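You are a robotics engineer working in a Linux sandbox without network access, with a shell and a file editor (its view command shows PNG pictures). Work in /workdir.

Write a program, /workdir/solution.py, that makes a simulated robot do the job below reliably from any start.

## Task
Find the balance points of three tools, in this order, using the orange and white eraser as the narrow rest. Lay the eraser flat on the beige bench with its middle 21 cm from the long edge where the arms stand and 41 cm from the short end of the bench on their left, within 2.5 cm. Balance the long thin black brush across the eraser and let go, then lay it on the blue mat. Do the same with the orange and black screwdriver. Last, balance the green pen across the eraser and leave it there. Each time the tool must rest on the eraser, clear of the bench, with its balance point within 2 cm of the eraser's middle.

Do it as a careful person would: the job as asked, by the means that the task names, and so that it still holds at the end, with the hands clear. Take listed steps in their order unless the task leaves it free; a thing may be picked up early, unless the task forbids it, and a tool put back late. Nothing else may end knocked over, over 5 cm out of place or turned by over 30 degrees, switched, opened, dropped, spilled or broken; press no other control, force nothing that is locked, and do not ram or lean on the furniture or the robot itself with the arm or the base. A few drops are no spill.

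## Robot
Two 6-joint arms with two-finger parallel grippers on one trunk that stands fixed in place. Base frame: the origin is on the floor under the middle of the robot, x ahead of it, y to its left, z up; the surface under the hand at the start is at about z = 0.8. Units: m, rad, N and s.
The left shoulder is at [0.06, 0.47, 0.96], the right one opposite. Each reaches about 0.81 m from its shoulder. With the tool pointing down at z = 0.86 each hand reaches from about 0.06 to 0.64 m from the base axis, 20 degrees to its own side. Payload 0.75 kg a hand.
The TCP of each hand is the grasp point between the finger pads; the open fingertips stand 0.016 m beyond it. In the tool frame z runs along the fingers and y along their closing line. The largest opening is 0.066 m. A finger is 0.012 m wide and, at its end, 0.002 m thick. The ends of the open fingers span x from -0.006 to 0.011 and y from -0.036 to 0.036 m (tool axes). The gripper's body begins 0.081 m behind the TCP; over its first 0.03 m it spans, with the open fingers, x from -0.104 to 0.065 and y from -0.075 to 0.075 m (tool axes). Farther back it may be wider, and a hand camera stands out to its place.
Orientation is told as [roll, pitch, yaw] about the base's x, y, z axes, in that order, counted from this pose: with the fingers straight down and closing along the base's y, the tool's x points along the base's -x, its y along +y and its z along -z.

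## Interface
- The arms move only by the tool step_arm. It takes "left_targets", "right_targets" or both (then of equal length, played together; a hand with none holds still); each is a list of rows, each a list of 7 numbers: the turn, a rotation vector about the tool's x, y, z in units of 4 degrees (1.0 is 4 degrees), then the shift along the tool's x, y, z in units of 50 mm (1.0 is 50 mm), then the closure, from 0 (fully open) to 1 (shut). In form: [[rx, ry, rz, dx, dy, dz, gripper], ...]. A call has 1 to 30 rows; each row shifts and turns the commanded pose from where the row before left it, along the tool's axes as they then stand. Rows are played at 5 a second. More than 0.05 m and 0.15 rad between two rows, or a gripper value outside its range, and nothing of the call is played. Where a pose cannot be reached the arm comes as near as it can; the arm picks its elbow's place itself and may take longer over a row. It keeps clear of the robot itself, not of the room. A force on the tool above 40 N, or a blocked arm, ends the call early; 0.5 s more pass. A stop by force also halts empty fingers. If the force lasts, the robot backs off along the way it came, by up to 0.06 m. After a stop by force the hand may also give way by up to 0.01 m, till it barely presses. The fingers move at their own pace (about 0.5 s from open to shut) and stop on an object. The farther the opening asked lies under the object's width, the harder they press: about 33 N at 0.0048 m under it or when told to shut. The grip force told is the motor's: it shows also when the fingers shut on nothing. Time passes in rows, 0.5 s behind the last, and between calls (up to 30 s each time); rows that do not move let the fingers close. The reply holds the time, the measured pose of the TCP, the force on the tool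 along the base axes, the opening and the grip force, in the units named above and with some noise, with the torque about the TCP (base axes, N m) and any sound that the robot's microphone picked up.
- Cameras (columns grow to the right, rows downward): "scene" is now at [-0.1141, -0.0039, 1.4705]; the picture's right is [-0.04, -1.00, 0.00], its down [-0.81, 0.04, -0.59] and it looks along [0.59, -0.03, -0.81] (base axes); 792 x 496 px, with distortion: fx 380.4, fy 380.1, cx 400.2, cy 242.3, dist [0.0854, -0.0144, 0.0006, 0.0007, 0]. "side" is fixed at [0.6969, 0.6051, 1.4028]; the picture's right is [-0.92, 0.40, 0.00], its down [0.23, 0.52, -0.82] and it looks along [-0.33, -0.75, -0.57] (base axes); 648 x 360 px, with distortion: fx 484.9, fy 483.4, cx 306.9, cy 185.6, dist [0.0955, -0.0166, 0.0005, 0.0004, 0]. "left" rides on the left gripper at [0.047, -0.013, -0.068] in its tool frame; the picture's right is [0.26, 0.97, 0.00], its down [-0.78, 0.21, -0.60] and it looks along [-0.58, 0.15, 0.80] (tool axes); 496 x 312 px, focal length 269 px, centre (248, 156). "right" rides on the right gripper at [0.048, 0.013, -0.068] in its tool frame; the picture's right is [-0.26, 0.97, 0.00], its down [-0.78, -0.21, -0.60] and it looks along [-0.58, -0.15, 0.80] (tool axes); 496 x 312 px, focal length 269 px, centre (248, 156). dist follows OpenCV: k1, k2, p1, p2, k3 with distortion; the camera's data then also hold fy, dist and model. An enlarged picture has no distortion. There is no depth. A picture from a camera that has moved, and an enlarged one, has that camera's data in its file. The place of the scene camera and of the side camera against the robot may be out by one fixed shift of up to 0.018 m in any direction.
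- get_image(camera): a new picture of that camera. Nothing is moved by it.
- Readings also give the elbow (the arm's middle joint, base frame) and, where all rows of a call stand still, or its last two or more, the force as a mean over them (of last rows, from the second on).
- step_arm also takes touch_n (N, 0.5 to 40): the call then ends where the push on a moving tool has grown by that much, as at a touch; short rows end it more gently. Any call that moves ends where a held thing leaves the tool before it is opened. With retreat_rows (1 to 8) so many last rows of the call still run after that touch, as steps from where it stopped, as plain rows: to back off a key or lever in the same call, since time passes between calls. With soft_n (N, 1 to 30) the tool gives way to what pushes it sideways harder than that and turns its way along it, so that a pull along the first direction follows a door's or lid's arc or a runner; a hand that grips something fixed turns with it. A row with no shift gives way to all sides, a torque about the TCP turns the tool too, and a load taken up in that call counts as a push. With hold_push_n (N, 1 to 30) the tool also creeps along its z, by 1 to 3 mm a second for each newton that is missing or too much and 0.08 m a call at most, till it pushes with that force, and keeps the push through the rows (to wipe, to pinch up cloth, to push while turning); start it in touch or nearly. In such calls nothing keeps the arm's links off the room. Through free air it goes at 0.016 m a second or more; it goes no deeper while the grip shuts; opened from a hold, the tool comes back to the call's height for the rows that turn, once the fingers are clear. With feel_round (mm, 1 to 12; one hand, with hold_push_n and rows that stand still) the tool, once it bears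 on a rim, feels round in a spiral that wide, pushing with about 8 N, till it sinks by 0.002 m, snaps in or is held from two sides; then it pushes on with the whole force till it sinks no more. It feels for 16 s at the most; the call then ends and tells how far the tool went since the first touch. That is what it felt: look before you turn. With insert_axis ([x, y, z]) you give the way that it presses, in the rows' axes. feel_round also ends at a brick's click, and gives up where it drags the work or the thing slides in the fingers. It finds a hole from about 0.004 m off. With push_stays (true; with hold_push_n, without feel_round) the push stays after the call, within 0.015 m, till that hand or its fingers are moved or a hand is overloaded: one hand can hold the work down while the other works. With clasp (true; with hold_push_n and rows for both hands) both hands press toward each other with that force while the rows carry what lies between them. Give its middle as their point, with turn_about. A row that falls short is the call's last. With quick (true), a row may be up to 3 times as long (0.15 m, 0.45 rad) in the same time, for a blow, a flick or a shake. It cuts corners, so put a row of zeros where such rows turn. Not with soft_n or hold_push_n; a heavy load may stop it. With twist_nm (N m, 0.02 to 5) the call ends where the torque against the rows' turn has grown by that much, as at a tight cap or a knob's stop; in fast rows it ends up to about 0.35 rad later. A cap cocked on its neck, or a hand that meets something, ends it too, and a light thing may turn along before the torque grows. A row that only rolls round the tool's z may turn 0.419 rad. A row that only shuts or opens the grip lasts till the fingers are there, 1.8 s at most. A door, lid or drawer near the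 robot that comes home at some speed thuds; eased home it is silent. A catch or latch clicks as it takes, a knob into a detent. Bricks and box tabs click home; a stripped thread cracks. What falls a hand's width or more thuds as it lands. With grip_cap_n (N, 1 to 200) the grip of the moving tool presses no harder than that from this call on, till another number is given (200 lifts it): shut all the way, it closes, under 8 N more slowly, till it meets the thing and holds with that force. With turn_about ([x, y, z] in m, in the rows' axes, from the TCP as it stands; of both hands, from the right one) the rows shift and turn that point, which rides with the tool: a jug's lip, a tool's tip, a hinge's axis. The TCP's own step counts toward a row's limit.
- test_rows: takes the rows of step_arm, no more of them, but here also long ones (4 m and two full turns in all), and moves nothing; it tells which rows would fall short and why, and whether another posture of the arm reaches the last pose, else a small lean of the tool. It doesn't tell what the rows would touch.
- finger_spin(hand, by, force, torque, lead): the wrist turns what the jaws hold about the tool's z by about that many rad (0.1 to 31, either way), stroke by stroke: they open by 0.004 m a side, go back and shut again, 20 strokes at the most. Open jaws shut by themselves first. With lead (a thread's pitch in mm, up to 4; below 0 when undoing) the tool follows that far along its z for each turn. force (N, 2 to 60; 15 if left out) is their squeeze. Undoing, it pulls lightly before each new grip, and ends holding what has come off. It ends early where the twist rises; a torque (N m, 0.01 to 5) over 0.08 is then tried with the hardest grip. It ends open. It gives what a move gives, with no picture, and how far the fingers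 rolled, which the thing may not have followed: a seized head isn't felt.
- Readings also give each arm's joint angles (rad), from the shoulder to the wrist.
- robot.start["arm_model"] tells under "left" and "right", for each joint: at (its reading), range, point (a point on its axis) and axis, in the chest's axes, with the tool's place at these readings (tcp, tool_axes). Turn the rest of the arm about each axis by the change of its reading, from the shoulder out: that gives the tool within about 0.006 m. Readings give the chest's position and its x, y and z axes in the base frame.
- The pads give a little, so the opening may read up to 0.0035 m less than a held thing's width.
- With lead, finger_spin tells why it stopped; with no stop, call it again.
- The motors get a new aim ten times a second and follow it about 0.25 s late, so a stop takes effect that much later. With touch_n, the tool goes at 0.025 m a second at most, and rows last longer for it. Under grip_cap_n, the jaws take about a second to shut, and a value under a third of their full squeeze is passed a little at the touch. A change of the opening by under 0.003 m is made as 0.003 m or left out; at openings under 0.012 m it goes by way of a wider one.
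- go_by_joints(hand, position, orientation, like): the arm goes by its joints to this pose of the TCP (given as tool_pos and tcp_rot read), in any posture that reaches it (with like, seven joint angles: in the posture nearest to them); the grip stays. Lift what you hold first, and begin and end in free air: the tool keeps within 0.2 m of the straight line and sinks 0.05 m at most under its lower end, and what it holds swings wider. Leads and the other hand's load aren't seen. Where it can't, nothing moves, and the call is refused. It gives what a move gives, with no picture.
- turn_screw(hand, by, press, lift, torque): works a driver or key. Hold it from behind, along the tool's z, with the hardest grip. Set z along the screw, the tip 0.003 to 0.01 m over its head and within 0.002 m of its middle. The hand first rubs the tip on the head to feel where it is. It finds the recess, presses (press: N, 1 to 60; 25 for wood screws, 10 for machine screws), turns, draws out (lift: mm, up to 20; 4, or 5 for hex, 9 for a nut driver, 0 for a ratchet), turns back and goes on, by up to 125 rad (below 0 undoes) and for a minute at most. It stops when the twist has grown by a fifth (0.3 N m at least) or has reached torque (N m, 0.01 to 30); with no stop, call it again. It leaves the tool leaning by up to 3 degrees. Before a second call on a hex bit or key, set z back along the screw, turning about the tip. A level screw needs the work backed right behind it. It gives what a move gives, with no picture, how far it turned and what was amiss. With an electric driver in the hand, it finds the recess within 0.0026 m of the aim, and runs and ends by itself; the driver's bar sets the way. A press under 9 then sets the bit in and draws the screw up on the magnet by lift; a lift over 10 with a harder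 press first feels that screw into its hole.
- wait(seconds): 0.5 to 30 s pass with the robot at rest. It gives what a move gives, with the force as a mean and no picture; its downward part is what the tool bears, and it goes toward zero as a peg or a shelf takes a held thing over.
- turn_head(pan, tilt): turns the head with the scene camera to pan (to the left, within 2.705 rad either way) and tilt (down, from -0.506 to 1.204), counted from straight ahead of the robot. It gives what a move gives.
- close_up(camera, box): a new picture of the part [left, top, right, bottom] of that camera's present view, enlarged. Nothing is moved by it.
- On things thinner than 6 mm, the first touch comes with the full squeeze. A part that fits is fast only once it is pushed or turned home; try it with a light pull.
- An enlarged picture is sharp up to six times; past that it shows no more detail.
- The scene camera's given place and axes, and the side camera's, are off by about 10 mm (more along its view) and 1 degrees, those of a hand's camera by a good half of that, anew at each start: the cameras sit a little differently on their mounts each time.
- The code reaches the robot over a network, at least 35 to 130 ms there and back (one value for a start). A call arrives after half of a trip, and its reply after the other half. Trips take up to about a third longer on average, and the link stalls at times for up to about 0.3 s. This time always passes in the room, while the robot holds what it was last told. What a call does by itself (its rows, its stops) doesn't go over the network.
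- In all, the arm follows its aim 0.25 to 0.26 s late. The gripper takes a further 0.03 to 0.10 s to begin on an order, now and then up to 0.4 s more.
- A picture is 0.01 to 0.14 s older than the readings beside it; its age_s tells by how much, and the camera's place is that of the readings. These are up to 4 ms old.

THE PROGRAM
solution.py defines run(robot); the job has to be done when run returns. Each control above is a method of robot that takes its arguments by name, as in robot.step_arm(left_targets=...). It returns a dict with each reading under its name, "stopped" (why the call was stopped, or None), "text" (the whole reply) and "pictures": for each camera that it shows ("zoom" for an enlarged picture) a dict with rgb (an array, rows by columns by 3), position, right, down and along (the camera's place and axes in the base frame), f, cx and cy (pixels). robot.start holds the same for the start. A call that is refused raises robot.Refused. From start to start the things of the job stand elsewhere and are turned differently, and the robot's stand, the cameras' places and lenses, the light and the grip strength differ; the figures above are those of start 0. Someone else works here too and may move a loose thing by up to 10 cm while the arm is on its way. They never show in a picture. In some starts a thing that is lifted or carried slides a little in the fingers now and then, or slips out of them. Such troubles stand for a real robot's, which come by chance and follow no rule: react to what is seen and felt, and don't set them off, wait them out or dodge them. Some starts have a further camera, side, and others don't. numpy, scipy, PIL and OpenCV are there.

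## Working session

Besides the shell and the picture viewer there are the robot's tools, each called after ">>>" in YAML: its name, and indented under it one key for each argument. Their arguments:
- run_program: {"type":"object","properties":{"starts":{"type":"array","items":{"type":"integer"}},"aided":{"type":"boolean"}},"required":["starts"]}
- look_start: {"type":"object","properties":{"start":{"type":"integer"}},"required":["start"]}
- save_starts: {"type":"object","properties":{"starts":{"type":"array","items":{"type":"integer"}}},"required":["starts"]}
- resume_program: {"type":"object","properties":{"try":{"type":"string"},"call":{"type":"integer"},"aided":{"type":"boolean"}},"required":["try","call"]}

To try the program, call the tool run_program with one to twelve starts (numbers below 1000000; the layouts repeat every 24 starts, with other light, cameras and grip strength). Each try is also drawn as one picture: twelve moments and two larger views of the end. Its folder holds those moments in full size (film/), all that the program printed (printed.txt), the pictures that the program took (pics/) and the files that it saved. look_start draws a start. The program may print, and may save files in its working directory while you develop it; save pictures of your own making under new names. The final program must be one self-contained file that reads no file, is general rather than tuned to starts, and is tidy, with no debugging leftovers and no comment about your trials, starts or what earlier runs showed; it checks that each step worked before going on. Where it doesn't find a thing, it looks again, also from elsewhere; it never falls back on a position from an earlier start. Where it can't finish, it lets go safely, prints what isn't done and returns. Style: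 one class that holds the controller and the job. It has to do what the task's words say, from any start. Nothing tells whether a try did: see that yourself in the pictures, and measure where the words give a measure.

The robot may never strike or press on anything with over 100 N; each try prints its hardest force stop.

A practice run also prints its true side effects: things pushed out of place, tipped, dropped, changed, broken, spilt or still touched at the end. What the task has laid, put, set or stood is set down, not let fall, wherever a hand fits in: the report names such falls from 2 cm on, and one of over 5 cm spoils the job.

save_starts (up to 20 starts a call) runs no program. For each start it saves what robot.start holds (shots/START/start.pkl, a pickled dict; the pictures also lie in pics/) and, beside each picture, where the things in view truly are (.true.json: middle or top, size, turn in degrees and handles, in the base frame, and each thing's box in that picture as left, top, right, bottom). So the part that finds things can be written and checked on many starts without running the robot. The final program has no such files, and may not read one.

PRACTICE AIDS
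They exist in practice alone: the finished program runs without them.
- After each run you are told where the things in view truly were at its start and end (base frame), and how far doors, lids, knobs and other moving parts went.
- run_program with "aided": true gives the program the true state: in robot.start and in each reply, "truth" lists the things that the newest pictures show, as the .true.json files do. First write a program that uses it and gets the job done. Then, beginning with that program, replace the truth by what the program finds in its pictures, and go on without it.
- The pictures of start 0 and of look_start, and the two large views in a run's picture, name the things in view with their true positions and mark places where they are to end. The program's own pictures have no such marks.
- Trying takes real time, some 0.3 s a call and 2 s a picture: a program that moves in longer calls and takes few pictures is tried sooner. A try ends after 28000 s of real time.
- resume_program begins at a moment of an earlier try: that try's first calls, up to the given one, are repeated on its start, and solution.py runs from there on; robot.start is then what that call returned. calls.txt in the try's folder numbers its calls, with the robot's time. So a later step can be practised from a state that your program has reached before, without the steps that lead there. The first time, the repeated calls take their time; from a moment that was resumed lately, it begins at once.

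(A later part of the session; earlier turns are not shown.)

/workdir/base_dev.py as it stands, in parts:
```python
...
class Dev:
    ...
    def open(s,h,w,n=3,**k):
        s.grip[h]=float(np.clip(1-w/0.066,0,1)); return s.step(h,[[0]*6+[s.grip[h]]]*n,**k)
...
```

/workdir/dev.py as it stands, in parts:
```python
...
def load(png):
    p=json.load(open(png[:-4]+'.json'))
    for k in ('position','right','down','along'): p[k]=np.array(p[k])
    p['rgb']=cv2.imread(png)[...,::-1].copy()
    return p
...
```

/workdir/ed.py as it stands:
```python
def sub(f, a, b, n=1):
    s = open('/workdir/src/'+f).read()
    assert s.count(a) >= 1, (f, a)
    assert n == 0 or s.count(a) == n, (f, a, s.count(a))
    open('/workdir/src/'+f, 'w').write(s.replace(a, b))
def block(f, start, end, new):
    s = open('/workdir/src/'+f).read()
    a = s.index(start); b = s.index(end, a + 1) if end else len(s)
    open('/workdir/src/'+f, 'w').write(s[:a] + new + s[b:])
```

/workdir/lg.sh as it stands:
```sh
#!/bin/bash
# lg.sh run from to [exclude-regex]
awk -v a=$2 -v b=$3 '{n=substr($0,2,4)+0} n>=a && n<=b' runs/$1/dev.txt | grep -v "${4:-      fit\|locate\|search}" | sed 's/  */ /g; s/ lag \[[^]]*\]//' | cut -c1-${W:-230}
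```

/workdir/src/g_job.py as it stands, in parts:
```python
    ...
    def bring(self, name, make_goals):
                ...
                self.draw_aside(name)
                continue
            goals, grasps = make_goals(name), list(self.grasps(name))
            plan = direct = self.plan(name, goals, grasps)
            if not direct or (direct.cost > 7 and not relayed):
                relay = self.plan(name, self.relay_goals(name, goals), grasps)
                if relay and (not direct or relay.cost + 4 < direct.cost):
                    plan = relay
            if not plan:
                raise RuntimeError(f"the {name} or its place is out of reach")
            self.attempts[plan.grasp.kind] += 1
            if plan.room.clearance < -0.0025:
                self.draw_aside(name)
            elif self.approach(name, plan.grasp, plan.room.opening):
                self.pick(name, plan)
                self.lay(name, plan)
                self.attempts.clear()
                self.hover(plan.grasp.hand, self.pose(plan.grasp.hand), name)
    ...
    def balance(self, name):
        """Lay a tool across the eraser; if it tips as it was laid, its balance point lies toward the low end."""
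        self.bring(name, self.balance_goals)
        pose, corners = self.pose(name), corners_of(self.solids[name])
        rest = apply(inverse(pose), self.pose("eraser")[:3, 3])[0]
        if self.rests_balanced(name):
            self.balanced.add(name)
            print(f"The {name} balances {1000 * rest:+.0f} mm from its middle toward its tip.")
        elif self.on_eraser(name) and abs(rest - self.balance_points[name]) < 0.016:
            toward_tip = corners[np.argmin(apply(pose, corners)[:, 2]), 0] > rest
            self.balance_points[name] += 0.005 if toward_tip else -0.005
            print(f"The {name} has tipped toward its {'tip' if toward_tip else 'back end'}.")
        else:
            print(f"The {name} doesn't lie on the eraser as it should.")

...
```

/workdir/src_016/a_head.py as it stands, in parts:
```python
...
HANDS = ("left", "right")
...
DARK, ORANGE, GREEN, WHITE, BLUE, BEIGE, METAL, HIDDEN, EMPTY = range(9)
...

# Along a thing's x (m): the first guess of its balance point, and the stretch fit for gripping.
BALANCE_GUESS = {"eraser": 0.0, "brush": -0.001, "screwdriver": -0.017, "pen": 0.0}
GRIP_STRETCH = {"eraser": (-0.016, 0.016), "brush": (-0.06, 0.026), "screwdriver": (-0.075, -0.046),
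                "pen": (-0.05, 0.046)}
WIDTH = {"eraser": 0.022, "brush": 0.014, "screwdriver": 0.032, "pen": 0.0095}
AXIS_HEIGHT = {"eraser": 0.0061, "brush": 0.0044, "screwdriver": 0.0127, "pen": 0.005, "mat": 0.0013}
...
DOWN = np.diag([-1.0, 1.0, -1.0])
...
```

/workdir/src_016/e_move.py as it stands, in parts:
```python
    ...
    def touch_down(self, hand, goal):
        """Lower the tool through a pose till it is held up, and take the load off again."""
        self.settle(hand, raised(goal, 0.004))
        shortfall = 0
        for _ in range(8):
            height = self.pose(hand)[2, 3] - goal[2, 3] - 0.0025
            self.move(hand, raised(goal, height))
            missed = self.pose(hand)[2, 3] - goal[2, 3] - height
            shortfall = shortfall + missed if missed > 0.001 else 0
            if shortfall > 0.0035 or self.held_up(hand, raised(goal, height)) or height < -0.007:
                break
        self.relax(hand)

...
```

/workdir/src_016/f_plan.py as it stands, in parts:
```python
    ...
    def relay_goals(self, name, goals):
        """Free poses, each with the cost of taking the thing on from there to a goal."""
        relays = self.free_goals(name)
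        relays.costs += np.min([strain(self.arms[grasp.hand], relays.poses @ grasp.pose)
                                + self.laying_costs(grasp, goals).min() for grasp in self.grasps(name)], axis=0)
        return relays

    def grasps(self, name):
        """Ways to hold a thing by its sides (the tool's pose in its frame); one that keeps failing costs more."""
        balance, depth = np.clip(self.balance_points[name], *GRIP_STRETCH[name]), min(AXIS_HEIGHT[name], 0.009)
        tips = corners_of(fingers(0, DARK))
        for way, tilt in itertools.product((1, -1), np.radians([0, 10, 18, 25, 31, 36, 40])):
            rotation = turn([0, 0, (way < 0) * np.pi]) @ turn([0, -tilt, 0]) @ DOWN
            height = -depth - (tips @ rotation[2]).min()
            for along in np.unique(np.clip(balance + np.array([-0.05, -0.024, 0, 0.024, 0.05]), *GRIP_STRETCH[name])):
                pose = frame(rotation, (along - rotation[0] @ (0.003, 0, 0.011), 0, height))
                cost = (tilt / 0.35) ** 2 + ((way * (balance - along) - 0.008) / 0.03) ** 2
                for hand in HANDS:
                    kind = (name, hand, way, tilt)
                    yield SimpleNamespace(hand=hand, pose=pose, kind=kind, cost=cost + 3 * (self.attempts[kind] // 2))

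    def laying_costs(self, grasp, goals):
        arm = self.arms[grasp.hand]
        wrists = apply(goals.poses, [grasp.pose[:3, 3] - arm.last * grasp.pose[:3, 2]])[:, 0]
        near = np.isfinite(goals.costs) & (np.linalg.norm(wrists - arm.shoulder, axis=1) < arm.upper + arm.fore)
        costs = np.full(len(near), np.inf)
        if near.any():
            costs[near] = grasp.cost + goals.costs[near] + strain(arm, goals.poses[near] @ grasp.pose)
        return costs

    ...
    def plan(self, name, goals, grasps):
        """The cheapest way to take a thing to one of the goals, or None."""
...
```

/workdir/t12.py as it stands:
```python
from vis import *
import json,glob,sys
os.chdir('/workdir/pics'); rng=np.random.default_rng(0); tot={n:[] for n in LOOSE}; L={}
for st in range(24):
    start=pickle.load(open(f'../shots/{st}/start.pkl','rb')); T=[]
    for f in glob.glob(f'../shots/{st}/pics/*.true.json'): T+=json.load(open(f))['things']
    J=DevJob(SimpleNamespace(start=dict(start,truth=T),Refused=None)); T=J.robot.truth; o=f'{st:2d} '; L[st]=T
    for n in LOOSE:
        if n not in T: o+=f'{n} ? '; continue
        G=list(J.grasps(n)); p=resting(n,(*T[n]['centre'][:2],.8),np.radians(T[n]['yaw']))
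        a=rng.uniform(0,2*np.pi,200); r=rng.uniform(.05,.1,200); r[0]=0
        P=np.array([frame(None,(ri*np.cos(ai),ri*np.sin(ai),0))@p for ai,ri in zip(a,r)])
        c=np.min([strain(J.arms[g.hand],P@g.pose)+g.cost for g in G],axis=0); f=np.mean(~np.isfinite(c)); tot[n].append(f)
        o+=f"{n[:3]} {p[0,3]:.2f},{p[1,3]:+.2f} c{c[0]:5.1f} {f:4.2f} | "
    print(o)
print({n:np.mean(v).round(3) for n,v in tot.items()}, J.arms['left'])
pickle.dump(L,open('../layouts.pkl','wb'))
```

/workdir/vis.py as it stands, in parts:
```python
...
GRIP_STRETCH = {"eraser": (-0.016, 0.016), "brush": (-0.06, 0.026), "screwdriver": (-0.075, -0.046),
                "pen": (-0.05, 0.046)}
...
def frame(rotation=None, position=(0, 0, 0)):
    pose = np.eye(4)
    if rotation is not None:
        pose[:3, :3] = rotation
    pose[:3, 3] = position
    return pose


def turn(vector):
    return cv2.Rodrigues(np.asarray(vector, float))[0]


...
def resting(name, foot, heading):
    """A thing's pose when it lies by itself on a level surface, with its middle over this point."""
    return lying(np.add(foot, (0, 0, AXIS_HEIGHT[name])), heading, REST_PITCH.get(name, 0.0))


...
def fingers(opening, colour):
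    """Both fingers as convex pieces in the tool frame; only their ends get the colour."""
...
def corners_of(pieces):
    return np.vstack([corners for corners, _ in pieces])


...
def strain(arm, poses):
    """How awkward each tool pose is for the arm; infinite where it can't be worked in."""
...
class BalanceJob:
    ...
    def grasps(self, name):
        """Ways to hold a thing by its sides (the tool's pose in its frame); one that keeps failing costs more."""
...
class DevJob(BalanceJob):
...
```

```bash
cd /workdir && python t12.py; grep -n "plan \|Setback\|SURVEY" runs/019_start47/dev.txt | cut -c1-250; cat runs/019_start47/printed.txt
```

```text
 0 era 0.28,-0.06 c  0.2 0.00 | bru 0.40,-0.02 c  0.9 0.00 | scr 0.32,+0.20 c  0.1 0.00 | pen 0.44,-0.23 c  0.1 0.00 | 
 1 era 0.35,-0.08 c  0.1 0.00 | bru 0.36,+0.01 c  0.7 0.00 | scr 0.40,+0.25 c  0.1 0.00 | pen 0.28,-0.38 c  0.1 0.00 | 
 2 era 0.39,+0.00 c  1.3 0.00 | bru 0.45,+0.04 c  1.3 0.00 | scr 0.33,+0.13 c  0.1 0.00 | pen 0.43,-0.22 c  0.1 0.00 | 
 3 era 0.37,-0.06 c  0.1 0.00 | bru 0.31,+0.01 c  0.2 0.00 | scr 0.44,+0.09 c  1.1 0.00 | pen 0.40,-0.32 c  0.1 0.00 | 
 4 era 0.40,-0.04 c  0.5 0.00 | bru 0.46,+0.06 c  0.7 0.00 | scr 0.44,+0.14 c  0.3 0.00 | pen 0.30,-0.31 c  0.1 0.00 | 
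 5 era 0.28,-0.07 c  0.2 0.00 | bru 0.30,+0.03 c  0.2 0.00 | scr 0.41,+0.26 c  0.1 0.00 | pen 0.36,-0.19 c  0.1 0.00 | 
 6 era 0.26,-0.03 c  0.2 0.00 | bru 0.37,+0.05 c  0.1 0.00 | scr 0.33,+0.20 c  0.1 0.00 | pen 0.43,-0.35 c  0.1 0.00 | 
 7 era 0.25,+0.01 c  0.3 0.00 | bru 0.28,-0.04 c  0.2 0.00 | scr 0.52,+0.19 c  1.0 0.00 | pen 0.30,-0.34 c  0.1 0.00 | 
 8 era 0.23,-0.07 c  0.2 0.00 | bru 0.52,+0.05 c  3.3 0.07 | scr 0.38,+0.13 c  0.1 0.00 | pen 0.29,-0.29 c  0.1 0.00 | 
 9 era 0.27,-0.10 c  0.2 0.00 | bru 0.45,-0.01 c  2.7 0.00 | scr 0.38,+0.12 c  0.1 0.00 | pen 0.46,-0.42 c  0.1 0.00 | 
10 era 0.37,+0.10 c  0.1 0.00 | bru 0.33,+0.27 c  0.1 0.00 | scr 0.46,+0.35 c  0.1 0.00 | pen 0.30,-0.22 c  0.1 0.00 | 
11 era 0.32,-0.14 c  0.1 0.00 | bru 0.28,+0.16 c  0.1 0.00 | scr 0.38,+0.09 c  0.1 0.00 | pen 0.39,-0.18 c  0.1 0.00 | 
12 era 0.25,-0.01 c  0.2 0.00 | bru 0.44,+0.02 c  1.8 0.00 | scr 0.40,+0.22 c  0.1 0.00 | pen 0.37,-0.27 c  0.1 0.00 | 
13 era 0.24,-0.12 c  0.2 0.00 | bru 0.42,+0.03 c  1.1 0.00 | scr 0.48,+0.27 c  0.1 0.00 | pen 0.39,-0.35 c  0.1 0.00 | 
14 era 0.28,-0.18 c  0.1 0.00 | bru 0.32,+0.02 c  0.2 0.00 | scr 0.44,+0.11 c  0.4 0.00 | pen 0.27,-0.23 c  0.1 0.00 | 
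15 era 0.33,-0.17 c  0.1 0.00 | bru 0.30,+0.01 c  0.2 0.00 | scr 0.30,+0.20 c  0.1 0.00 | pen 0.38,-0.25 c  0.1 0.00 | 
16 era 0.26,+0.01 c  0.2 0.00 | bru 0.52,+0.04 c  3.8 0.11 | scr 0.34,+0.15 c  0.1 0.00 | pen 0.45,-0.22 c  0.1 0.00 | 
17 era 0.33,-0.07 c  0.2 0.00 | bru 0.31,+0.06 c  0.2 0.00 | scr 0.39,+0.17 c  0.1 0.00 | pen 0.36,-0.22 c  0.1 0.00 | 
18 era 0.28,-0.03 c  0.2 0.00 | bru 0.29,+0.20 c  0.1 0.00 | scr 0.41,+0.37 c  0.1 0.00 | pen 0.43,-0.10 c  0.1 0.00 | 
19 era 0.33,+0.15 c  0.1 0.00 | bru 0.33,+0.24 c  0.1 0.00 | scr 0.41,+0.34 c  0.1 0.00 | pen 0.41,-0.12 c  0.1 0.00 | 
20 era 0.36,+0.22 c  0.1 0.00 | bru 0.39,+0.27 c  0.1 0.00 | scr 0.42,+0.34 c  0.1 0.00 | pen 0.45,-0.09 c  0.4 0.00 | 
21 era 0.38,-0.25 c  0.1 0.00 | bru 0.34,-0.03 c  0.2 0.00 | scr 0.52,+0.16 c  1.1 0.00 | pen 0.33,-0.29 c  0.1 0.00 | 
22 era 0.31,+0.28 c  0.1 0.00 | bru 0.48,+0.27 c  0.1 0.00 | scr 0.32,+0.34 c  0.1 0.00 | pen 0.43,-0.06 c  0.6 0.00 | 
23 era 0.31,-0.23 c  0.1 0.00 | bru 0.55,-0.03 c  6.0 0.15 | scr 0.53,+0.04 c  8.9 0.34 | pen 0.42,-0.30 c  0.1 0.00 | 
{'eraser': np.float64(0.0), 'brush': np.float64(0.014), 'screwdriver': np.float64(0.014), 'pen': np.float64(0.0)} namespace(shoulder=array([0.1, 0.5, 1. ]), upper=np.float64(0.30581541818554536), fore=np.float64(0.299983832897708), last=np.float64(0.19982594926585487))
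3:[  0     0] SURVEY
45:[ 15    11] plan eraser->bench cost 0.3 right at [-3.   0.   9.9] way -1.0 tilt 0 open 50 clear 35 goal [ 419.9 -204.1  806.1] h-180 q [[1.9, 0.0, 0.76, 0.72], [1.45, -0.0, 0.96, 0.63]] (0.0s)
113:[ 49    53] plan brush->eraser cost 8.9 right at [29.1  0.  13.4] way -1.0 tilt 31 open 42 clear 24 goal [ 417.9 -206.3  816.6] h-90 q [[0.75, -0.52, 0.95, 1.13], [1.77, 0.79, 0.75, -1.8]] (0.0s)
114:[ 49    53] plan brush->bench cost 8.5 right at [29.1  0.  13.4] way -1.0 tilt 31 open 42 clear 24 goal [384.2 -64.4 804.4] h180 q [[0.75, -0.52, 0.95, 1.13], [1.46, -0.72, 0.79, 1.63]] (0.0s)
219:[ 90   100] plan brush->mat cost 11.6 right at [29.1  0.  13.4] way -1.0 tilt 31 open 42 clear 10 goal [ 681.4 -205.3  807.2] h-161 q [[1.78, 0.79, 0.74, -1.79], [0.91, -0.07, 0.63, 0.13]] (0.1s)
220:[ 90   100] plan brush->bench cost 11.2 right at [22.   0.  12.7] way -1.0 tilt 10 open 42 clear 7 goal [ 558.2 -184.9  804.4] h-120 q [[1.62, 0.21, 0.84, -1.16], [1.02, 0.11, 1.01, -0.63]] (0.1s)
295:[120   135] plan screwdriver->eraser none
296:[120   135] plan screwdriver->bench none
297:[120   135] SURVEY
332:[127   140] plan screwdriver->eraser none
333:[127   140] plan screwdriver->bench none
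334:[127   140] SURVEY
366:[132   140] plan screwdriver->eraser none
367:[132   140] plan screwdriver->bench cost 15.4 left at [-41.2   0.    8.3] way -1.0 tilt 40 open 60 clear 149 goal [335.4 -64.9 812.6] h89 q [[0.62, 0.75, 0.88, -1.23], [1.09, -0.84, 0.52, 1.21]] (0.0s)
462:[168   187] plan screwdriver->eraser cost 3.5 right at [-43.   0.   7.] way 1.0 tilt 0 open 60 clear 67 goal [ 416.5 -186.8  824.9] h90 q [[1.36, -0.04, 1.06, -0.61], [1.54, -0.0, 0.96, -0.98]] (0.0s)
575:[203   229] plan screwdriver->mat cost 11.8 right at [-79.8   0.    8.3] way 1.0 tilt 40 open 60 clear 22 goal [ 772.3 -227.5  815.3] h20 q [[1.87, 1.04, 0.83, -2.17], [0.83, 0.02, 0.57, -0.03]] (0.1s)
576:[203   229] plan screwdriver->bench cost 10.4 right at [-43.   0.   7.] way 1.0 tilt 0 open 60 clear 11 goal [433.4 -64.6 812.9] h-0 q [[1.57, 0.0, 0.92, -0.98], [0.98, 0.05, 1.23, 0.86]] (0.1s)
679:[240   272] plan pen->eraser cost 1.0 right at [21.  0. 11.] way -1.0 tilt 0 open 38 clear 45 goal [ 415.2 -203.8  817.2] h-89 q [[1.77, -0.0, 0.82, 0.44], [1.53, 0.0, 0.95, -0.98]] (0.0s)
782:[276   314] SURVEY
The brush balances -2 mm from its middle toward its tip.
BAL brush True under 11.8 pitch 0.1 eraser at [-2.   1.9] true [-2.  2.] tilt 0 [0.812, 0.821]
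Setback: the screwdriver or its place is out of reach.
Setback: the screwdriver or its place is out of reach.
The screwdriver balances -16 mm from its middle toward its tip.
BAL screwdriver True under 7.3 pitch 0.8 eraser at [-16.3  -0.9] true [-15.   -1.7] tilt 4 [0.805, 0.85]
The pen balances +0 mm from its middle toward its tip.
BAL pen True under 12.3 pitch -0.5 eraser at [ 0.2 -0.5] true [0. 1.] tilt 0 [0.812, 0.822]
Done: the brush and the screwdriver lie on the mat, and the pen is balanced.
```

View /workdir/runs/021_start47/pics/000_scene.png

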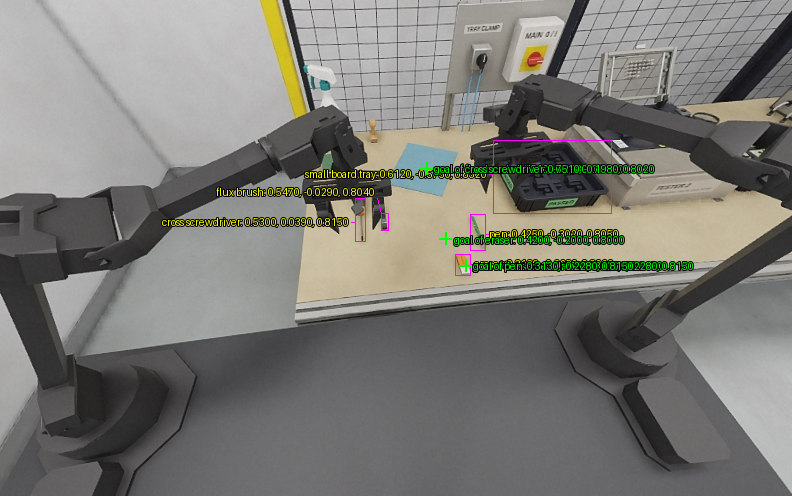

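View /workdir/runs/021_start47/pics/000_side.png

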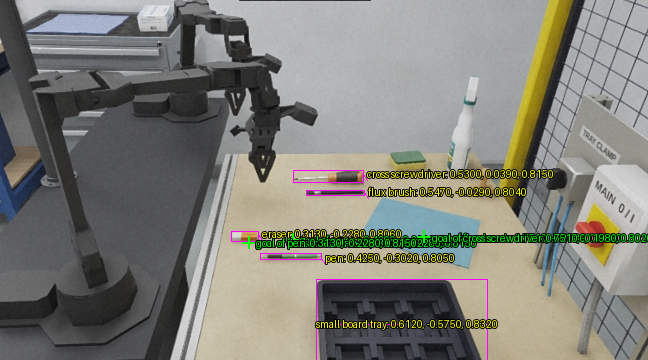

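```bash
cd /workdir && grep -h " gripped" runs/019_*/dev.txt | awk '{for(i=1;i<=NF;i++) if($i ~ /^w[0-9-]/) w=$i; for(i=1;i<=NF;i++) if($i ~ /^(pen|brush|eraser|screwdriver)$/) n=$i; print n,w}' | sort | uniq -c | sort -k2 | head -60; grep -h "move" runs/0*/dev.txt | grep -o "w-\?[0-3]\.[0-9]$" | sort | uniq -c
cat > t13.py <<'E'
from vis import *
L=pickle.load(open('layouts.pkl','rb')); os.chdir('/workdir/pics'); rng=np.random.default_rng(0)
ENDS={"brush":(-0.072,0.048,0.068),"screwdriver":(-0.088,-0.012,0.02,0.05,0.08)}
for st in (8,16,23):
    start=pickle.load(open(f'../shots/{st}/start.pkl','rb'))
    J=DevJob(SimpleNamespace(start=dict(start,truth=[]),Refused=None)); T=L[st]
    for n in ENDS:
        G=list(J.grasps(n)); p=resting(n,(*T[n]['centre'][:2],.8),np.radians(T[n]['yaw']))
        a=rng.uniform(0,2*np.pi,400); r=rng.uniform(.05,.1,400); r[0]=0
        P=np.array([frame(None,(ri*np.cos(ai),ri*np.sin(ai),0))@p for ai,ri in zip(a,r)])
        c=np.min([strain(J.arms[g.hand],P@g.pose)+g.cost for g in G],axis=0); o=f'{st} {n} yaw {T[n]["yaw"]} base {np.mean(~np.isfinite(c)):.2f}'
        old=GRIP_STRETCH[n]
        for e in ENDS[n]:
            GRIP_STRETCH[n]=(e,e); G2=list(J.grasps(n)); GRIP_STRETCH[n]=old
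            c=np.minimum(c,np.min([strain(J.arms[g.hand],P@g.pose)+g.cost for g in G2],axis=0)); o+=f' | {e}: {np.mean(~np.isfinite(c)):.2f}'
        print(o)
E
python t13.py
```

```text
      2 brush w12.9
      4 brush w13.0
      4 brush w13.1
     12 brush w13.2
      2 brush w13.3
      3 eraser w21.0
      7 eraser w21.1
      1 eraser w21.2
      1 eraser w21.3
      1 pen w10.9
      1 pen w8.1
      3 pen w8.8
      1 pen w8.9
      1 pen w9.0
      2 pen w9.1
      4 pen w9.2
      3 pen w9.3
      1 screwdriver w30.8
      2 screwdriver w31.0
      2 screwdriver w31.2
      3 screwdriver w31.4
      2 screwdriver w31.5
      2 screwdriver w31.6
      1 screwdriver w31.7
      2 screwdriver w31.8
      1 screwdriver w31.9
      2 screwdriver w32.0
      3 screwdriver w32.1
      3 screwdriver w32.2
      3 screwdriver w32.3
      3 screwdriver w32.4
      2 screwdriver w32.5
      3 screwdriver w32.6
      2 screwdriver w32.7
      1 screwdriver w32.8
     51 w0.0
      7 w0.8
8 brush yaw 180.0 base 0.11 | -0.072: 0.11 | 0.048: 0.03 | 0.068: 0.01
8 screwdriver yaw 180.0 base 0.00 | -0.088: 0.00 | -0.012: 0.00 | 0.02: 0.00 | 0.05: 0.00 | 0.08: 0.00
16 brush yaw 180.0 base 0.09 | -0.072: 0.09 | 0.048: 0.02 | 0.068: 0.01
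16 screwdriver yaw 180.0 base 0.00 | -0.088: 0.00 | -0.012: 0.00 | 0.02: 0.00 | 0.05: 0.00 | 0.08: 0.00
23 brush yaw 180.0 base 0.21 | -0.072: 0.21 | 0.048: 0.13 | 0.068: 0.06
23 screwdriver yaw 180.0 base 0.40 | -0.088: 0.40 | -0.012: 0.26 | 0.02: 0.14 | 0.05: 0.03 | 0.08: 0.00
```

```bash
cd /workdir && cp -r src src_019 && python - <<'E'
from ed import *
sub('a_head.py','''# Along a thing's x (m): the first guess of its balance point, and the stretch fit for gripping.
''','''# Along a thing's x (m): the first guess of its balance point, the stretch fit for gripping,
# and the places by which it can be fetched nearer when that stretch is out of reach.
''')
sub('a_head.py','''WIDTH = {''','''END_GRIPS = {"eraser": (-0.024, 0.024), "brush": (-0.072, 0.048, 0.07), "screwdriver": (-0.09, 0.02, 0.05, 0.08),
             "pen": (-0.055,)}
WIDTH = {''')
block('f_plan.py','    def grasps(self, name):','    def laying_costs','''    def grasps(self, name, by_ends=False):
        """Ways to hold a thing by its sides (the tool's pose in its frame); one that keeps failing costs more."""
        balance, depth = np.clip(self.balance_points[name], *GRIP_STRETCH[name]), min(AXIS_HEIGHT[name], 0.009)
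        places = np.unique(np.clip(balance + np.array([-0.05, -0.024, 0, 0.024, 0.05]), *GRIP_STRETCH[name]))
        tips = corners_of(fingers(0, DARK))
        for way, tilt in itertools.product((1, -1), np.radians([0, 10, 18, 25, 31, 36, 40])):
            rotation = turn([0, 0, (way < 0) * np.pi]) @ turn([0, -tilt, 0]) @ DOWN
            height = -depth - (tips @ rotation[2]).min()
            for along in END_GRIPS[name] if by_ends else places:
                pose = frame(rotation, (along - rotation[0] @ (0.003, 0, 0.011), 0, height))
                cost = (tilt / 0.35) ** 2 + ((way * (balance - along) - 0.008) / (0.06 if by_ends else 0.03)) ** 2
                for hand in HANDS:
                    kind = (name, hand, way, tilt)
                    yield SimpleNamespace(hand=hand, pose=pose, kind=kind, cost=cost + 3 * (self.attempts[kind] // 2))

''')
sub('g_job.py','''            if not plan:
                raise RuntimeError(f"the {name} or its place is out of reach")''','''            plan = plan or self.plan(name, self.relay_goals(name, goals), self.grasps(name, by_ends=True))
            if not plan:
                raise RuntimeError(f"the {name} or its place is out of reach")''')
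sub('e_move.py','shortfall = shortfall + missed if missed > 0.001 else 0','shortfall = shortfall + min(missed, 0.0025) if missed > 0.001 else 0')
sub('g_job.py','''print(f"The {name} balances {1000 * rest:+.0f} mm from its middle toward its tip.")''','''print(f"The {name} balances {1000 * (corners[:, 0].max() - rest):.0f} mm from its tip.")''')
E
cat > x_tmp.py <<'E'
# force the end grips once for each tool
_plan=DevJob.plan
def _p(s,name,goals,grasps):
    if not hasattr(s,'ended'): s.ended=set()
    if name in('brush','screwdriver') and name not in s.ended and isinstance(grasps,list) and len(grasps)>1: return None
    return _plan(s,name,goals,grasps)
DevJob.plan=_p
_lay=DevJob.lay
def _l(s,name,plan):
    _lay(s,name,plan); s.ended.add(name)
DevJob.lay=_l
_init=DevJob.__init__
def _i(s,r):
    _init(s,r)
    if int(r.start['left_tool_pos'][0]*1e4)%2: END_GRIPS.update(brush=(0.07,),screwdriver=(0.08,)); print('far ends')
DevJob.__init__=_i
DevJob.NOTES=True
E
./build.sh dev x_tmp.py
```

```text
1493 solution.py
```

>>> run_program:
  starts: [47,23,40,32]
  aided: true

```text
start 47: the program ran to its end; ended at 354 s after 358 calls; force stops 0; side effects: none; picture: runs/022_start47/film.png
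truly, at the start (base frame, m): eraser middle [0.313, -0.228, 0.806], turned 180.0 degrees; test bench top [0.61, -0.65, 0.8], turned 180.0 degrees; flux brush middle [0.547, -0.029, 0.804], turned 180.0 degrees; rework mat top [0.751, -0.198, 0.802], turned -25.0 degrees; cross screwdriver middle [0.53, 0.039, 0.815], turned 180.0 degrees; pen middle [0.425, -0.302, 0.805], turned 180.0 degrees; small board tray middle [0.612, -0.575, 0.832], turned 180.0 degrees
truly, at the end (base frame, m): eraser middle [0.42, -0.197, 0.806], turned -180.0 degrees; test bench top [0.61, -0.65, 0.8], turned 180.0 degrees; flux brush middle [0.687, -0.197, 0.807], turned -161.0 degrees; rework mat top [0.751, -0.198, 0.802], turned -25.0 degrees; cross screwdriver middle [0.775, -0.221, 0.818], turned 19.0 degrees; pen middle [0.419, -0.197, 0.817], turned -90.0 degrees; small board tray middle [0.612, -0.575, 0.832], turned 180.0 degrees
truly, parts that move: tray clamp air switch turns from 0 (shut) to 90 (open) degrees: 0 at the start, 0 to 0 on the way, 0 at the end; main switch turns from 0 (shut) to 90 (open) degrees: 90 at the start, 90 to 90 on the way, 90 at the end
The brush balances 81 mm from its tip.
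BAL brush True under 11.6 pitch -0.2 eraser at [-1.2 -0.2] true [-1.  1.] tilt 0 [0.812, 0.821]
The screwdriver balances 119 mm from its tip.
BAL screwdriver True under 7.5 pitch 0.3 eraser at [-16.3  -0.6] true [-16.   -0.7] tilt 4 [0.806, 0.849]
The pen balances 70 mm from its tip.
BAL pen True under 12.1 pitch -0.7 eraser at [ 0.7 -0.3] true [0. 1.] tilt 0 [0.812, 0.822]
Done: the brush and the screwdriver lie on the mat, and the pen is balanced.

start 23: the program ran to its end; ended at 381 s after 354 calls; force stops 0; side effects: none; picture: runs/022_start23/film.png
truly, at the start (base frame, m): eraser middle [0.313, -0.228, 0.806], turned 180.0 degrees; test bench top [0.61, -0.65, 0.8], turned 180.0 degrees; flux brush middle [0.547, -0.029, 0.804], turned 180.0 degrees; rework mat top [0.751, -0.198, 0.802], turned -25.0 degrees; cross screwdriver middle [0.53, 0.039, 0.815], turned 180.0 degrees; pen middle [0.425, -0.302, 0.805], turned 180.0 degrees; small board tray middle [0.612, -0.575, 0.832], turned 180.0 degrees
truly, at the end (base frame, m): eraser middle [0.419, -0.198, 0.806], turned -180.0 degrees; test bench top [0.61, -0.65, 0.8], turned 180.0 degrees; flux brush middle [0.684, -0.199, 0.807], turned -160.0 degrees; rework mat top [0.751, -0.198, 0.802], turned -25.0 degrees; cross screwdriver middle [0.773, -0.22, 0.818], turned 19.0 degrees; pen middle [0.417, -0.198, 0.817], turned -90.0 degrees; small board tray middle [0.612, -0.575, 0.832], turned 180.0 degrees
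truly, parts that move: tray clamp air switch turns from 0 (shut) to 90 (open) degrees: 0 at the start, 0 to 0 on the way, 0 at the end; main switch turns from 0 (shut) to 90 (open) degrees: 90 at the start, 90 to 90 on the way, 90 at the end
The brush balances 82 mm from its tip.
BAL brush True under 11.5 pitch -0.2 eraser at [-2.4  1.2] true [-2.  1.] tilt 0 [0.812, 0.821]
The screwdriver balances 119 mm from its tip.
BAL screwdriver True under 7.1 pitch 0.4 eraser at [-16.7  -2.2] true [-16.   -1.7] tilt 4 [0.806, 0.849]
The pen balances 71 mm from its tip.
BAL pen True under 12.4 pitch -0.4 eraser at [0.3 0.8] true [0. 2.] tilt 0 [0.812, 0.822]
Done: the brush and the screwdriver lie on the mat, and the pen is balanced.

start 40: the program ran to its end; ended at 450 s after 425 calls; force stops 0; side effects: none; picture: runs/022_start40/film.png
truly, at the start (base frame, m): eraser middle [0.261, 0.011, 0.806], turned -180.0 degrees; test bench top [0.61, -0.55, 0.8], turned -180.0 degrees; flux brush middle [0.517, 0.035, 0.804], turned -180.0 degrees; rework mat top [0.681, -0.149, 0.802], turned -65.0 degrees; cross screwdriver middle [0.335, 0.148, 0.815], turned -180.0 degrees; pen middle [0.452, -0.217, 0.805], turned -180.0 degrees; rework mat middle [0.681, -0.149, 0.801], turned -65.0 degrees; small board tray middle [0.612, -0.475, 0.832], turned 180.0 degrees
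truly, at the end (base frame, m): eraser middle [0.42, -0.098, 0.806], turned -180.0 degrees; test bench top [0.61, -0.55, 0.8], turned -180.0 degrees; flux brush middle [0.702, -0.194, 0.807], turned 25.0 degrees; rework mat top [0.681, -0.148, 0.802], turned -65.0 degrees; cross screwdriver middle [0.657, -0.093, 0.818], turned 54.0 degrees; pen middle [0.417, -0.098, 0.817], turned -89.0 degrees; near tester start button middle [0.502, -0.882, 0.931], slid to -0.0 (shut 0.0, open 0.004); small board tray middle [0.612, -0.475, 0.832], turned 180.0 degrees
truly, parts that move: near tester start button slides from 0 (shut) to 4 (open) mm: -0 at the start, -0 to -0 on the way, -0 at the end; tray clamp air switch turns from 0 (shut) to 90 (open) degrees: 0 at the start, 0 to 0 on the way, 0 at the end; main switch turns from 0 (shut) to 90 (open) degrees: 90 at the start, 90 to 90 on the way, 90 at the end
Setback: the right arm stopped: stopped in row 6 (right hand): the held thing left the tool; the commanded pose is now the measured one.
Setback: the eraser isn't in the fingers.
Setback: the eraser isn't where it was.
The brush balances 81 mm from its tip.
BAL brush True under 11.5 pitch 0.0 eraser at [-1.6  1.9] true [-1.  2.] tilt 0 [0.812, 0.821]
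The screwdriver balances 119 mm from its tip.
BAL screwdriver True under 7.6 pitch -0.1 eraser at [-16.5  -0. ] true [-16.    1.3] tilt 4 [0.805, 0.85]
The pen balances 71 mm from its tip.
BAL pen True under 11.6 pitch -0.3 eraser at [0.3 1.3] true [0.1 3. ] tilt 0 [0.812, 0.822]
Done: the brush and the screwdriver lie on the mat, and the pen is balanced.

start 32: the program ran to its end; ended at 412 s after 369 calls; force stops 0; side effects: none; picture: runs/022_start32/film.png
truly, at the start (base frame, m): eraser middle [0.235, -0.065, 0.806], turned 180.0 degrees; test bench top [0.61, -0.55, 0.8], turned 180.0 degrees; flux brush middle [0.523, 0.048, 0.804], turned 180.0 degrees; rework mat top [0.747, -0.129, 0.802], turned 84.0 degrees; cross screwdriver middle [0.375, 0.134, 0.815], turned 180.0 degrees; pen middle [0.289, -0.286, 0.805], turned 180.0 degrees
truly, at the end (base frame, m): eraser middle [0.422, -0.096, 0.806], turned -179.0 degrees; test bench top [0.61, -0.55, 0.8], turned 180.0 degrees; flux brush middle [0.727, -0.199, 0.807], turned 24.0 degrees; rework mat top [0.747, -0.13, 0.802], turned 84.0 degrees; cross screwdriver middle [0.746, -0.139, 0.818], turned 24.0 degrees; pen middle [0.419, -0.096, 0.817], turned -90.0 degrees; small board tray middle [0.612, -0.475, 0.832], turned 180.0 degrees; near tester start button middle [0.502, -0.882, 0.931], slid to -0.0 (shut 0.0, open 0.004)
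truly, parts that move: near tester start button slides from 0 (shut) to 4 (open) mm: -0 at the start, -0 to -0 on the way, -0 at the end; tray clamp air switch turns from 0 (shut) to 90 (open) degrees: 0 at the start, 0 to 0 on the way, 0 at the end; main switch turns from 0 (shut) to 90 (open) degrees: 90 at the start, 90 to 90 on the way, 90 at the end
The brush balances 80 mm from its tip.
BAL brush True under 12.1 pitch -0.1 eraser at [-0.9  2.1] true [0. 2.] tilt 0 [0.812, 0.821]
The screwdriver balances 120 mm from its tip.
BAL screwdriver True under 8.3 pitch -0.6 eraser at [-17.3  -1.4] true [-17.  -1.] tilt 3 [0.806, 0.849]
The pen balances 70 mm from its tip.
BAL pen True under 12.3 pitch -0.1 eraser at [1. 2.] true [0. 3.] tilt 0 [0.812, 0.822]
Done: the brush and the screwdriver lie on the mat, and the pen is balanced.
```

```bash
cd /workdir && for s in 47 23 40 32; do grep -n "plan \(brush\|screw\).*bench cost" runs/022_start$s/dev.txt | cut -c1-220; echo; done; W=200 ./lg.sh 022_start47 145 200
```

```text
117:[ 56    52] plan brush->bench cost 6.1 right at [71.9  0.  13.4] way -1.0 tilt 25 open 42 clear 27 goal [384.7 -63.3 804.4] h180 q [[0.86, -0.42, 0.98, 1.12], [1.5, -0.57, 0.81, 1.57]] (0.0s)
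294:[150   141] plan brush->bench cost 11.3 right at [22.   0.  12.7] way -1.0 tilt 10 open 42 clear 7 goal [ 558.6 -185.8  804.4] h-121 q [[1.6, 0.21, 0.85, -1.19], [1.02, 0.11, 1.01, -0.63]] (0.1s)
365:[184   175] plan screwdriver->bench cost 8.7 left at [51.9  0.   8.8] way -1.0 tilt 25 open 60 clear 149 goal [ 310.  -124.1  812.6] h89 q [[0.9, 0.5, 0.93, -1.17], [1.12, -0.39, 0.67, 0.78]] (0.0s)
580:[271   269] plan screwdriver->bench cost 10.4 right at [-43.   0.   7.] way 1.0 tilt 0 open 60 clear 11 goal [409.  -64.5 812.8] h-0 q [[1.54, -0.0, 0.94, -0.98], [1.08, 0.05, 1.18, 0.89]] (0.1s)

109:[ 54    54] plan brush->bench cost 6.4 right at [71.9  0.  13.4] way -1.0 tilt 25 open 42 clear 27 goal [387.  -64.9 804.4] h179 q [[0.86, -0.42, 0.98, 1.12], [1.5, -0.57, 0.81, 1.57]] (0.0s)
291:[142   145] plan brush->bench cost 11.3 right at [22.   0.  12.7] way -1.0 tilt 10 open 42 clear 8 goal [ 558.6 -185.9  804.4] h-121 q [[1.6, 0.22, 0.86, -1.19], [1.02, 0.11, 1.01, -0.62]] (0.1s)
370:[179   186] plan screwdriver->bench cost 8.8 left at [51.9  0.   8.8] way -1.0 tilt 25 open 60 clear 151 goal [ 310.1 -123.6  812.6] h89 q [[0.9, 0.5, 0.92, -1.17], [1.12, -0.39, 0.67, 0.79]] (0.0s)
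576:[262   283] plan screwdriver->bench cost 10.4 right at [-43.   0.   7.] way 1.0 tilt 0 open 60 clear 11 goal [408.6 -63.7 812.8] h-0 q [[1.49, 0.04, 1.02, -1.02], [1.08, 0.05, 1.18, 0.89]] (0.1s)

263:[110   114] plan brush->bench cost 3.9 left at [70.5  0.  13.3] way -1.0 tilt 18 open 42 clear 36 goal [336.2 -51.5 804.5] h90 q [[0.88, 0.29, 1.05, -1.05], [1.31, -0.26, 0.76, 0.78]] (0.0s)
446:[201   213] plan brush->bench cost 7.4 right at [-22.    0.   11.6] way 1.0 tilt 0 open 42 clear 6 goal [334.6 -21.4 804.6] h90 q [[1.13, 0.02, 1.15, -0.82], [1.14, -0.0, 1.11, -0.57]] (0.1s)
492:[213   229] plan brush->bench cost 7.3 right at [-22.    0.   11.6] way 1.0 tilt 0 open 42 clear 7 goal [335.  -21.1 804.6] h90 q [[1.14, -0.01, 1.14, -0.79], [1.14, -0.0, 1.11, -0.57]] (0.1s)
579:[247   264] plan screwdriver->bench cost 2.7 left at [17.  0.  7.] way -1.0 tilt 0 open 60 clear 161 goal [309.9   8.8 812.9] h90 q [[1.68, 0.05, 0.8, -0.94], [1.19, -0.03, 1.04, 0.54]] (0.1s)
781:[335   360] plan screwdriver->bench cost 8.0 right at [-45.    0.    8.1] way 1.0 tilt 10 open 60 clear 12 goal [335.1  38.5 813.1] h90 q [[1.24, 0.21, 1.04, -0.99], [1.05, 0.07, 1.06, -0.59]] (0.0s)

110:[ 56    60] plan brush->bench cost 3.5 left at [70.5  0.  13.3] way -1.0 tilt 18 open 42 clear 23 goal [341.  -48.8 804.4] h90 q [[0.91, 0.29, 1.02, -1.02], [1.31, -0.27, 0.77, 0.8]] (0.0s)
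297:[150   166] plan brush->bench cost 14.9 right at [-22.    0.   11.6] way 1.0 tilt 0 open 42 clear 7 goal [ 515.1 -195.9  804.4] h90 q [[1.09, 0.01, 1.16, -0.83], [1.06, 0.0, 1.14, -1.07]] (0.1s)
382:[186   207] plan screwdriver->bench cost 1.7 left at [17.  0.  7.] way -1.0 tilt 0 open 60 clear 145 goal [313.6  12.5 812.7] h90 q [[1.49, 0.06, 0.9, -0.89], [1.2, -0.04, 1.03, 0.55]] (0.1s)
597:[280   315] plan screwdriver->bench cost 14.0 right at [-67.   0.   7.] way 1.0 tilt 0 open 60 clear 29 goal [ 564.4 -226.7  812.8] h60 q [[1.18, 0.02, 1.16, -0.86], [1.08, -0.04, 1.2, -0.65]] (0.0s)

[145 135] move right by [ 0. 0. 52.6] err [ 1. -1.4 -1.8] [0. 0.3 0.2] tips 102.2 F[0.8, 0.0, -8.5] w42.0
[147 137] move right by [ -0.3 -58.1 0.2] err [ 0.3 -0.4 1.4] [ 0.3 -0.2 -0.2] tips 105.2 F[15.7, 8.8, -0.7] w66.0
[149 141] look right brush [ 420.9 -203.8 816. ] h-89.9 p-0.4 ERR [ 0.9 -5.8 -0. ] h-0.9 tilt 0 [0.812, 0.821]
[149 141] look right eraser [ 420.5 -202.7 806. ] h-179.7 p0.1 ERR [-0.5 -5.7 0. ] h0.3 tilt 0 [0.8, 0.812]
[150 141] look scene brush [ 420.7 -204.3 816.3] h-89.9 p-0.2 ERR [ 0.7 -6.3 0.3] h-0.9 tilt 0 [0.812, 0.821]
[150 141] look scene eraser [ 420.3 -203.1 806.1] h-179.8 p0.1 ERR [-0.7 -6.1 0.1] h0.2 tilt 0 [0.8, 0.812]
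[150 141] BAL brush True under 11.6 pitch -0.2 eraser at [-1.2 -0.2] true [-1. 1.] tilt 0 [0.812, 0.821]
[150 141] plan brush->mat cost 11.6 right at [29.1 0. 13.4] way -1.0 tilt 31 open 42 clear 9 goal [ 681.9 -206.3 807.1] h-161 q [[1.75, 0.79, 0.76, -1.8], [0.91, -0.07, 0.63, 0.13]] (0.1s)
[150 141] plan brush->bench cost 11.3 right at [22. 0. 12.7] way -1.0 tilt 10 open 42 clear 7 goal [ 558.6 -185.8 804.4] h-121 q [[1.6, 0.21, 0.85, -1.19], [1.02, 0.11, 1.01, -0.63]] (0.1s)
[151 144] move right by [-1.4 1.3 -0.8] err [ 0.8 -1.2 1.9] [ 0.4 -0.1 0.2] tips 105.6 F[-12.5, -7.2, -1.0] w66.0
[152 144] look right brush [ 420.6 -204.3 816.3] h-89.9 p-0.2 ERR [ 0.6 -6.3 0.3] h-0.9 tilt 0 [0.812, 0.821]
[153 146] move right by [ -0.8 52.2 -37.3] err [-0.6 0.3 -2.7] [-0.4 -0.1 -0.2] tips 63.9 F[1.9, 0.8, 7.3] w66.0
[155 148] look right brush [ 421. -204.5 816.3] h-89.8 p-0.2 ERR [ 1. -6.5 0.3] h-0.8 tilt 0 [0.812, 0.821]
[156 150] move right by [ 1.3 0.5 -34.6] err [0.4 0.3 0.6] [ 0. 0. -0.4] tips 29.1 F[1.6, 0.0, 6.0] w41.7
[157 150] look right brush [ 421.1 -204.4 816.3] h-89.8 p-0.2 ERR [ 1.1 -6.4 0.3] h-0.8 tilt 0 [0.812, 0.821]
[158 151] move right by [ -0.1 0. -17.7] err [ 1. -0.2 -0.8] [0. 0.1 0.1] tips 10.0 F[3.4, -1.0, 5.6] w41.7
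[159 151] pre-grip right w41.7 g0.1 tips 10.0 F[3.4, -1.0, 5.6] brush [ 421.1 -204.4 816.3] h-89.8 p-0.2 ERR [ 1.1 -6.4 0.3] h-0.8 tilt 0 [0.812, 0.821] TRUE [0.42, -0.198, 0.816] -89.0 eraser [0.421,
[161 154] gripped right w13.2 g19.6 tips 8.9 F[2.2, -1.3, 5.6] brush [ 421.3 -203.7 815.4] h-90.1 p-0.5 ERR [ 0.3 -6.7 -0.6] h-1.1 tilt 0 [0.812, 0.821] inhand [-19.2 0. 25. ] [ -0. -29.4] TRUE [0.421
[162 155] move right by [ 0. 0. 16.] err [ 1.4 0.3 -3.9] [-0.1 0.1 -0.1] tips 21.0 F[2.4, 0.3, -10.8] w13.2
[163 155] look right brush [ 422.7 -203.9 828.1] h-89.6 p0.1 ERR [ 0.7 -6.9 0.1] h-0.6 tilt 0 [0.823, 0.833] inhand [-19.2 -0. 24.2] [ -0.4 -29.8]
[164 155] look scene brush [ 422.9 -203.7 828.3] h-89.7 p-0.1 ERR [ 0.9 -6.7 0.3] h-0.7 tilt 0 [0.823, 0.833] inhand [-19.2 -0.1 24.1] [ -0.3 -29.7]
[165 156] move right by [-0. 0. 2.4] err [ 0.1 -0.6 0.3] [0. 0.1 0.2] tips 23.8 F[-0.1, 0.8, -10.7] w13.2
[166 161] move right by [231.9 17.6 -0.3] err [ 0.3 -0.8 -3.3] [ 0.1 0.8 -0.1] tips 20.3 F[-19.6, -9.2, 2.8] w13.2
[167 161] look right brush [ 681.2 -205.5 825.9] h-161.0 p0.6 ERR [-1.8 -7.5 -1.1] h-0.0 tilt 1 [0.821, 0.832] inhand [-19.2 -0. 24. ] [ -0.3 -29.7]
[167 161] look right mat [ 749.4 -206. 801.2] h154.1 p-0.0 ERR [-1.6 -8. 0.2] h179.1 tilt 0 [0.8, 0.803]
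[168 161] look scene MISSED brush [ 681.6 -206.3 826. ] h-161.1 p0.6 ERR [-1.4 -8.3 -1. ] h-0.1 tilt 1 [0.821, 0.832] inhand [-19.2 -0. 24. ] [ -0.3 -29.7]
[168 161] look scene mat [ 749.8 -206.8 801.2] h154.1 p-0.0 ERR [-1.2 -8.8 0.2] h179.1 tilt 0 [0.8, 0.803]
[169 162] move right by [ 1.1 -1.4 -15.2] err [ 0.6 0.6 -0.9] [ 0. 0. -0.2] tips 2.9 F[-1.2, -0.8, 6.2] w13.2
[170 163] move right by [-0.6 -0.6 -2.5] err [0.8 0.6 2.6] [ 0. -0.3 0. ] tips 3.1 F[3.6, 1.9, 9.0] w13.2
[171 164] move right by [-0.8 -0.6 -2.5] err [1.9 0.9 2.2] [-0.1 -0.6 0. ] tips 2.7 F[7.2, 3.7, 12.5] w13.2
[173 165] set right w13.2 g19.1 tips 6.0 F[-20.8, -8.9, 2.1] brush [ 686.1 -205.8 813.5] h-161.0 p-0.6 ERR [-0.9 -7.8 -0.5] h-0.0 tilt 1 [0.809, 0.82] inhand [-19.2 -0. 24. ] [ -0.3 -29.7] TRUE [0.687
[175 166] loosed right w19.2 g0.2 tips 6.0 F[-16.2, -7.1, 2.8] brush [ 686.1 -205.8 806.9] h-161.0 p0.0 ERR [-0.9 -7.8 -0.1] h-0.0 tilt 0 [0.803, 0.812] TRUE [0.687, -0.198, 0.807] -161.0 eraser [0.42
[177 168] opened right w42.0 g0.1 tips 6.0 F[-15.7, -6.5, 2.8] brush [ 686.1 -205.8 806.9] h-161.0 p0.0 ERR [-0.9 -7.8 -0.1] h-0.0 tilt 0 [0.803, 0.812] TRUE [0.687, -0.198, 0.807] -161.0 eraser [0.42
[178 170] move right by [ 0. 0. 40.] err [-1. -0.1 -6. ] [-0.1 0.3 0.1] tips 39.9 F[1.5, 0.3, -8.2] w42.0
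[179 171] move right by [-119.4 -50.9 62.2] err [-3.3 0.3 4.7] [-0.5 0.3 -0.2] tips 108.5 F[10.3, 5.0, -3.1] w42.0
[181 174] move right by [ 3.4 3.2 -4.5] err [-0.3 0.1 0.7] [ 0.2 0. -0.1] tips 104.6 F[-18.2, -9.2, -0.9] w66.0
[183 175] look right brush [ 686.6 -205.8 806.9] h-161.2 p-0.0 ERR [-0.4 -7.8 -0.1] h-0.2 tilt 0 [0.803, 0.812]
[184 175] look scene brush [ 685.8 -206.4 808. ] h-161.3 p0.3 ERR [-1.2 -8.4 1. ] h-0.3 tilt 0 [0.803, 0.812]
[184 175] plan screwdriver->bench cost 8.7 left at [51.9 0. 8.8] way -1.0 tilt 25 open 60 clear 149 goal [ 310. -124.1 812.6] h89 q [[0.9, 0.5, 0.93, -1.17], [1.12, -0.39, 0.67, 0.78]] (0.0s)
[185 179] move right by [-276.8 -287.1 129.6] err [ 1.2 -1.2 -0.4] [-0.3 0.2 -0.2] tips 233.4 F[11.1, -2.0, 3.5] w66.0
[187 184] move left by [ 138.7 -386.6 -129.5] err [-0.2 0.4 -3.7] [-0.4 0.4 0. ] tips 100.0 F[-14.0, 17.1, -3.8] w66.0
[188 184] look left screwdriver [531.5 33.3 812.8] h179.2 p-3.6 ERR [ 1.5 -5.7 -2.2] h-0.8 tilt 0 [0.8, 0.831]
[189 186] move left by [ 72.7 -45.4 -45.9] err [-1.3 -2.1 0.8] [ 0.4 -0. 0.1] tips 56.2 F[-5.5, 8.3, 2.8] w66.0
[191 188] look left screwdriver [531.8 32.9 812.9] h179.2 p-3.6 ERR [ 1.8 -6.1 -2.1] h-0.8 tilt 0 [0.8, 0.831]
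[192 189] move left by [ 2.3 2.2 -20.5] err [-0.6 0.2 -2.9] [0.1 0.2 0.1] tips 31.1 F[-1.3, 1.3, 4.2] w60.0
[193 190] move left by [ 0.6 -0.2 2.9] err [-0.5 1.8 -2.5] [-0.4 0.2 0. ] tips 31.4 F[-3.9, 6.4, -1.8] w60.0
[194 191] move left by [ 0.5 -1.8 2.5] err [ 0.8 -0.6 1.2] [ 0. -0.1 -0.2] tips 35.2 F[-8.0, 10.6, -2.9] w60.0
[195 191] look left screwdriver [532. 32.7 812.9] h179.2 p-3.6 ERR [ 2. -6.3 -2.1] h-0.8 tilt 0 [0.8, 0.831]
[196 193] move left by [ -0.6 0.4 -30.6] err [-1. 0.5 -1.6] [-0.1 0.4 -0.3] tips 3.0 F[1.4, -3.1, 6.1] w60.0
[197 194] move left by [ 1. -0.5 1.6] err [ 0.7 0.2 -0.6] [-0.1 -0.3 0.1] tips 3.9 F[3.3, -4.8, 2.4] w60.0
[198 195] move left by [-0.7 -0.2 -2.5] err [-0.2 -0. 1.5] [0. 0.1 0.2] tips 2.9 F[-3.3, 4.5, 6.4] w60.0
[199 196] move left by [ 0.2 0. -2.5] err [-0.1 -0.1 2.5] [0. 0.1 0.2] tips 2.9 F[-10.4, 12.4, 9.8] w60.0
```

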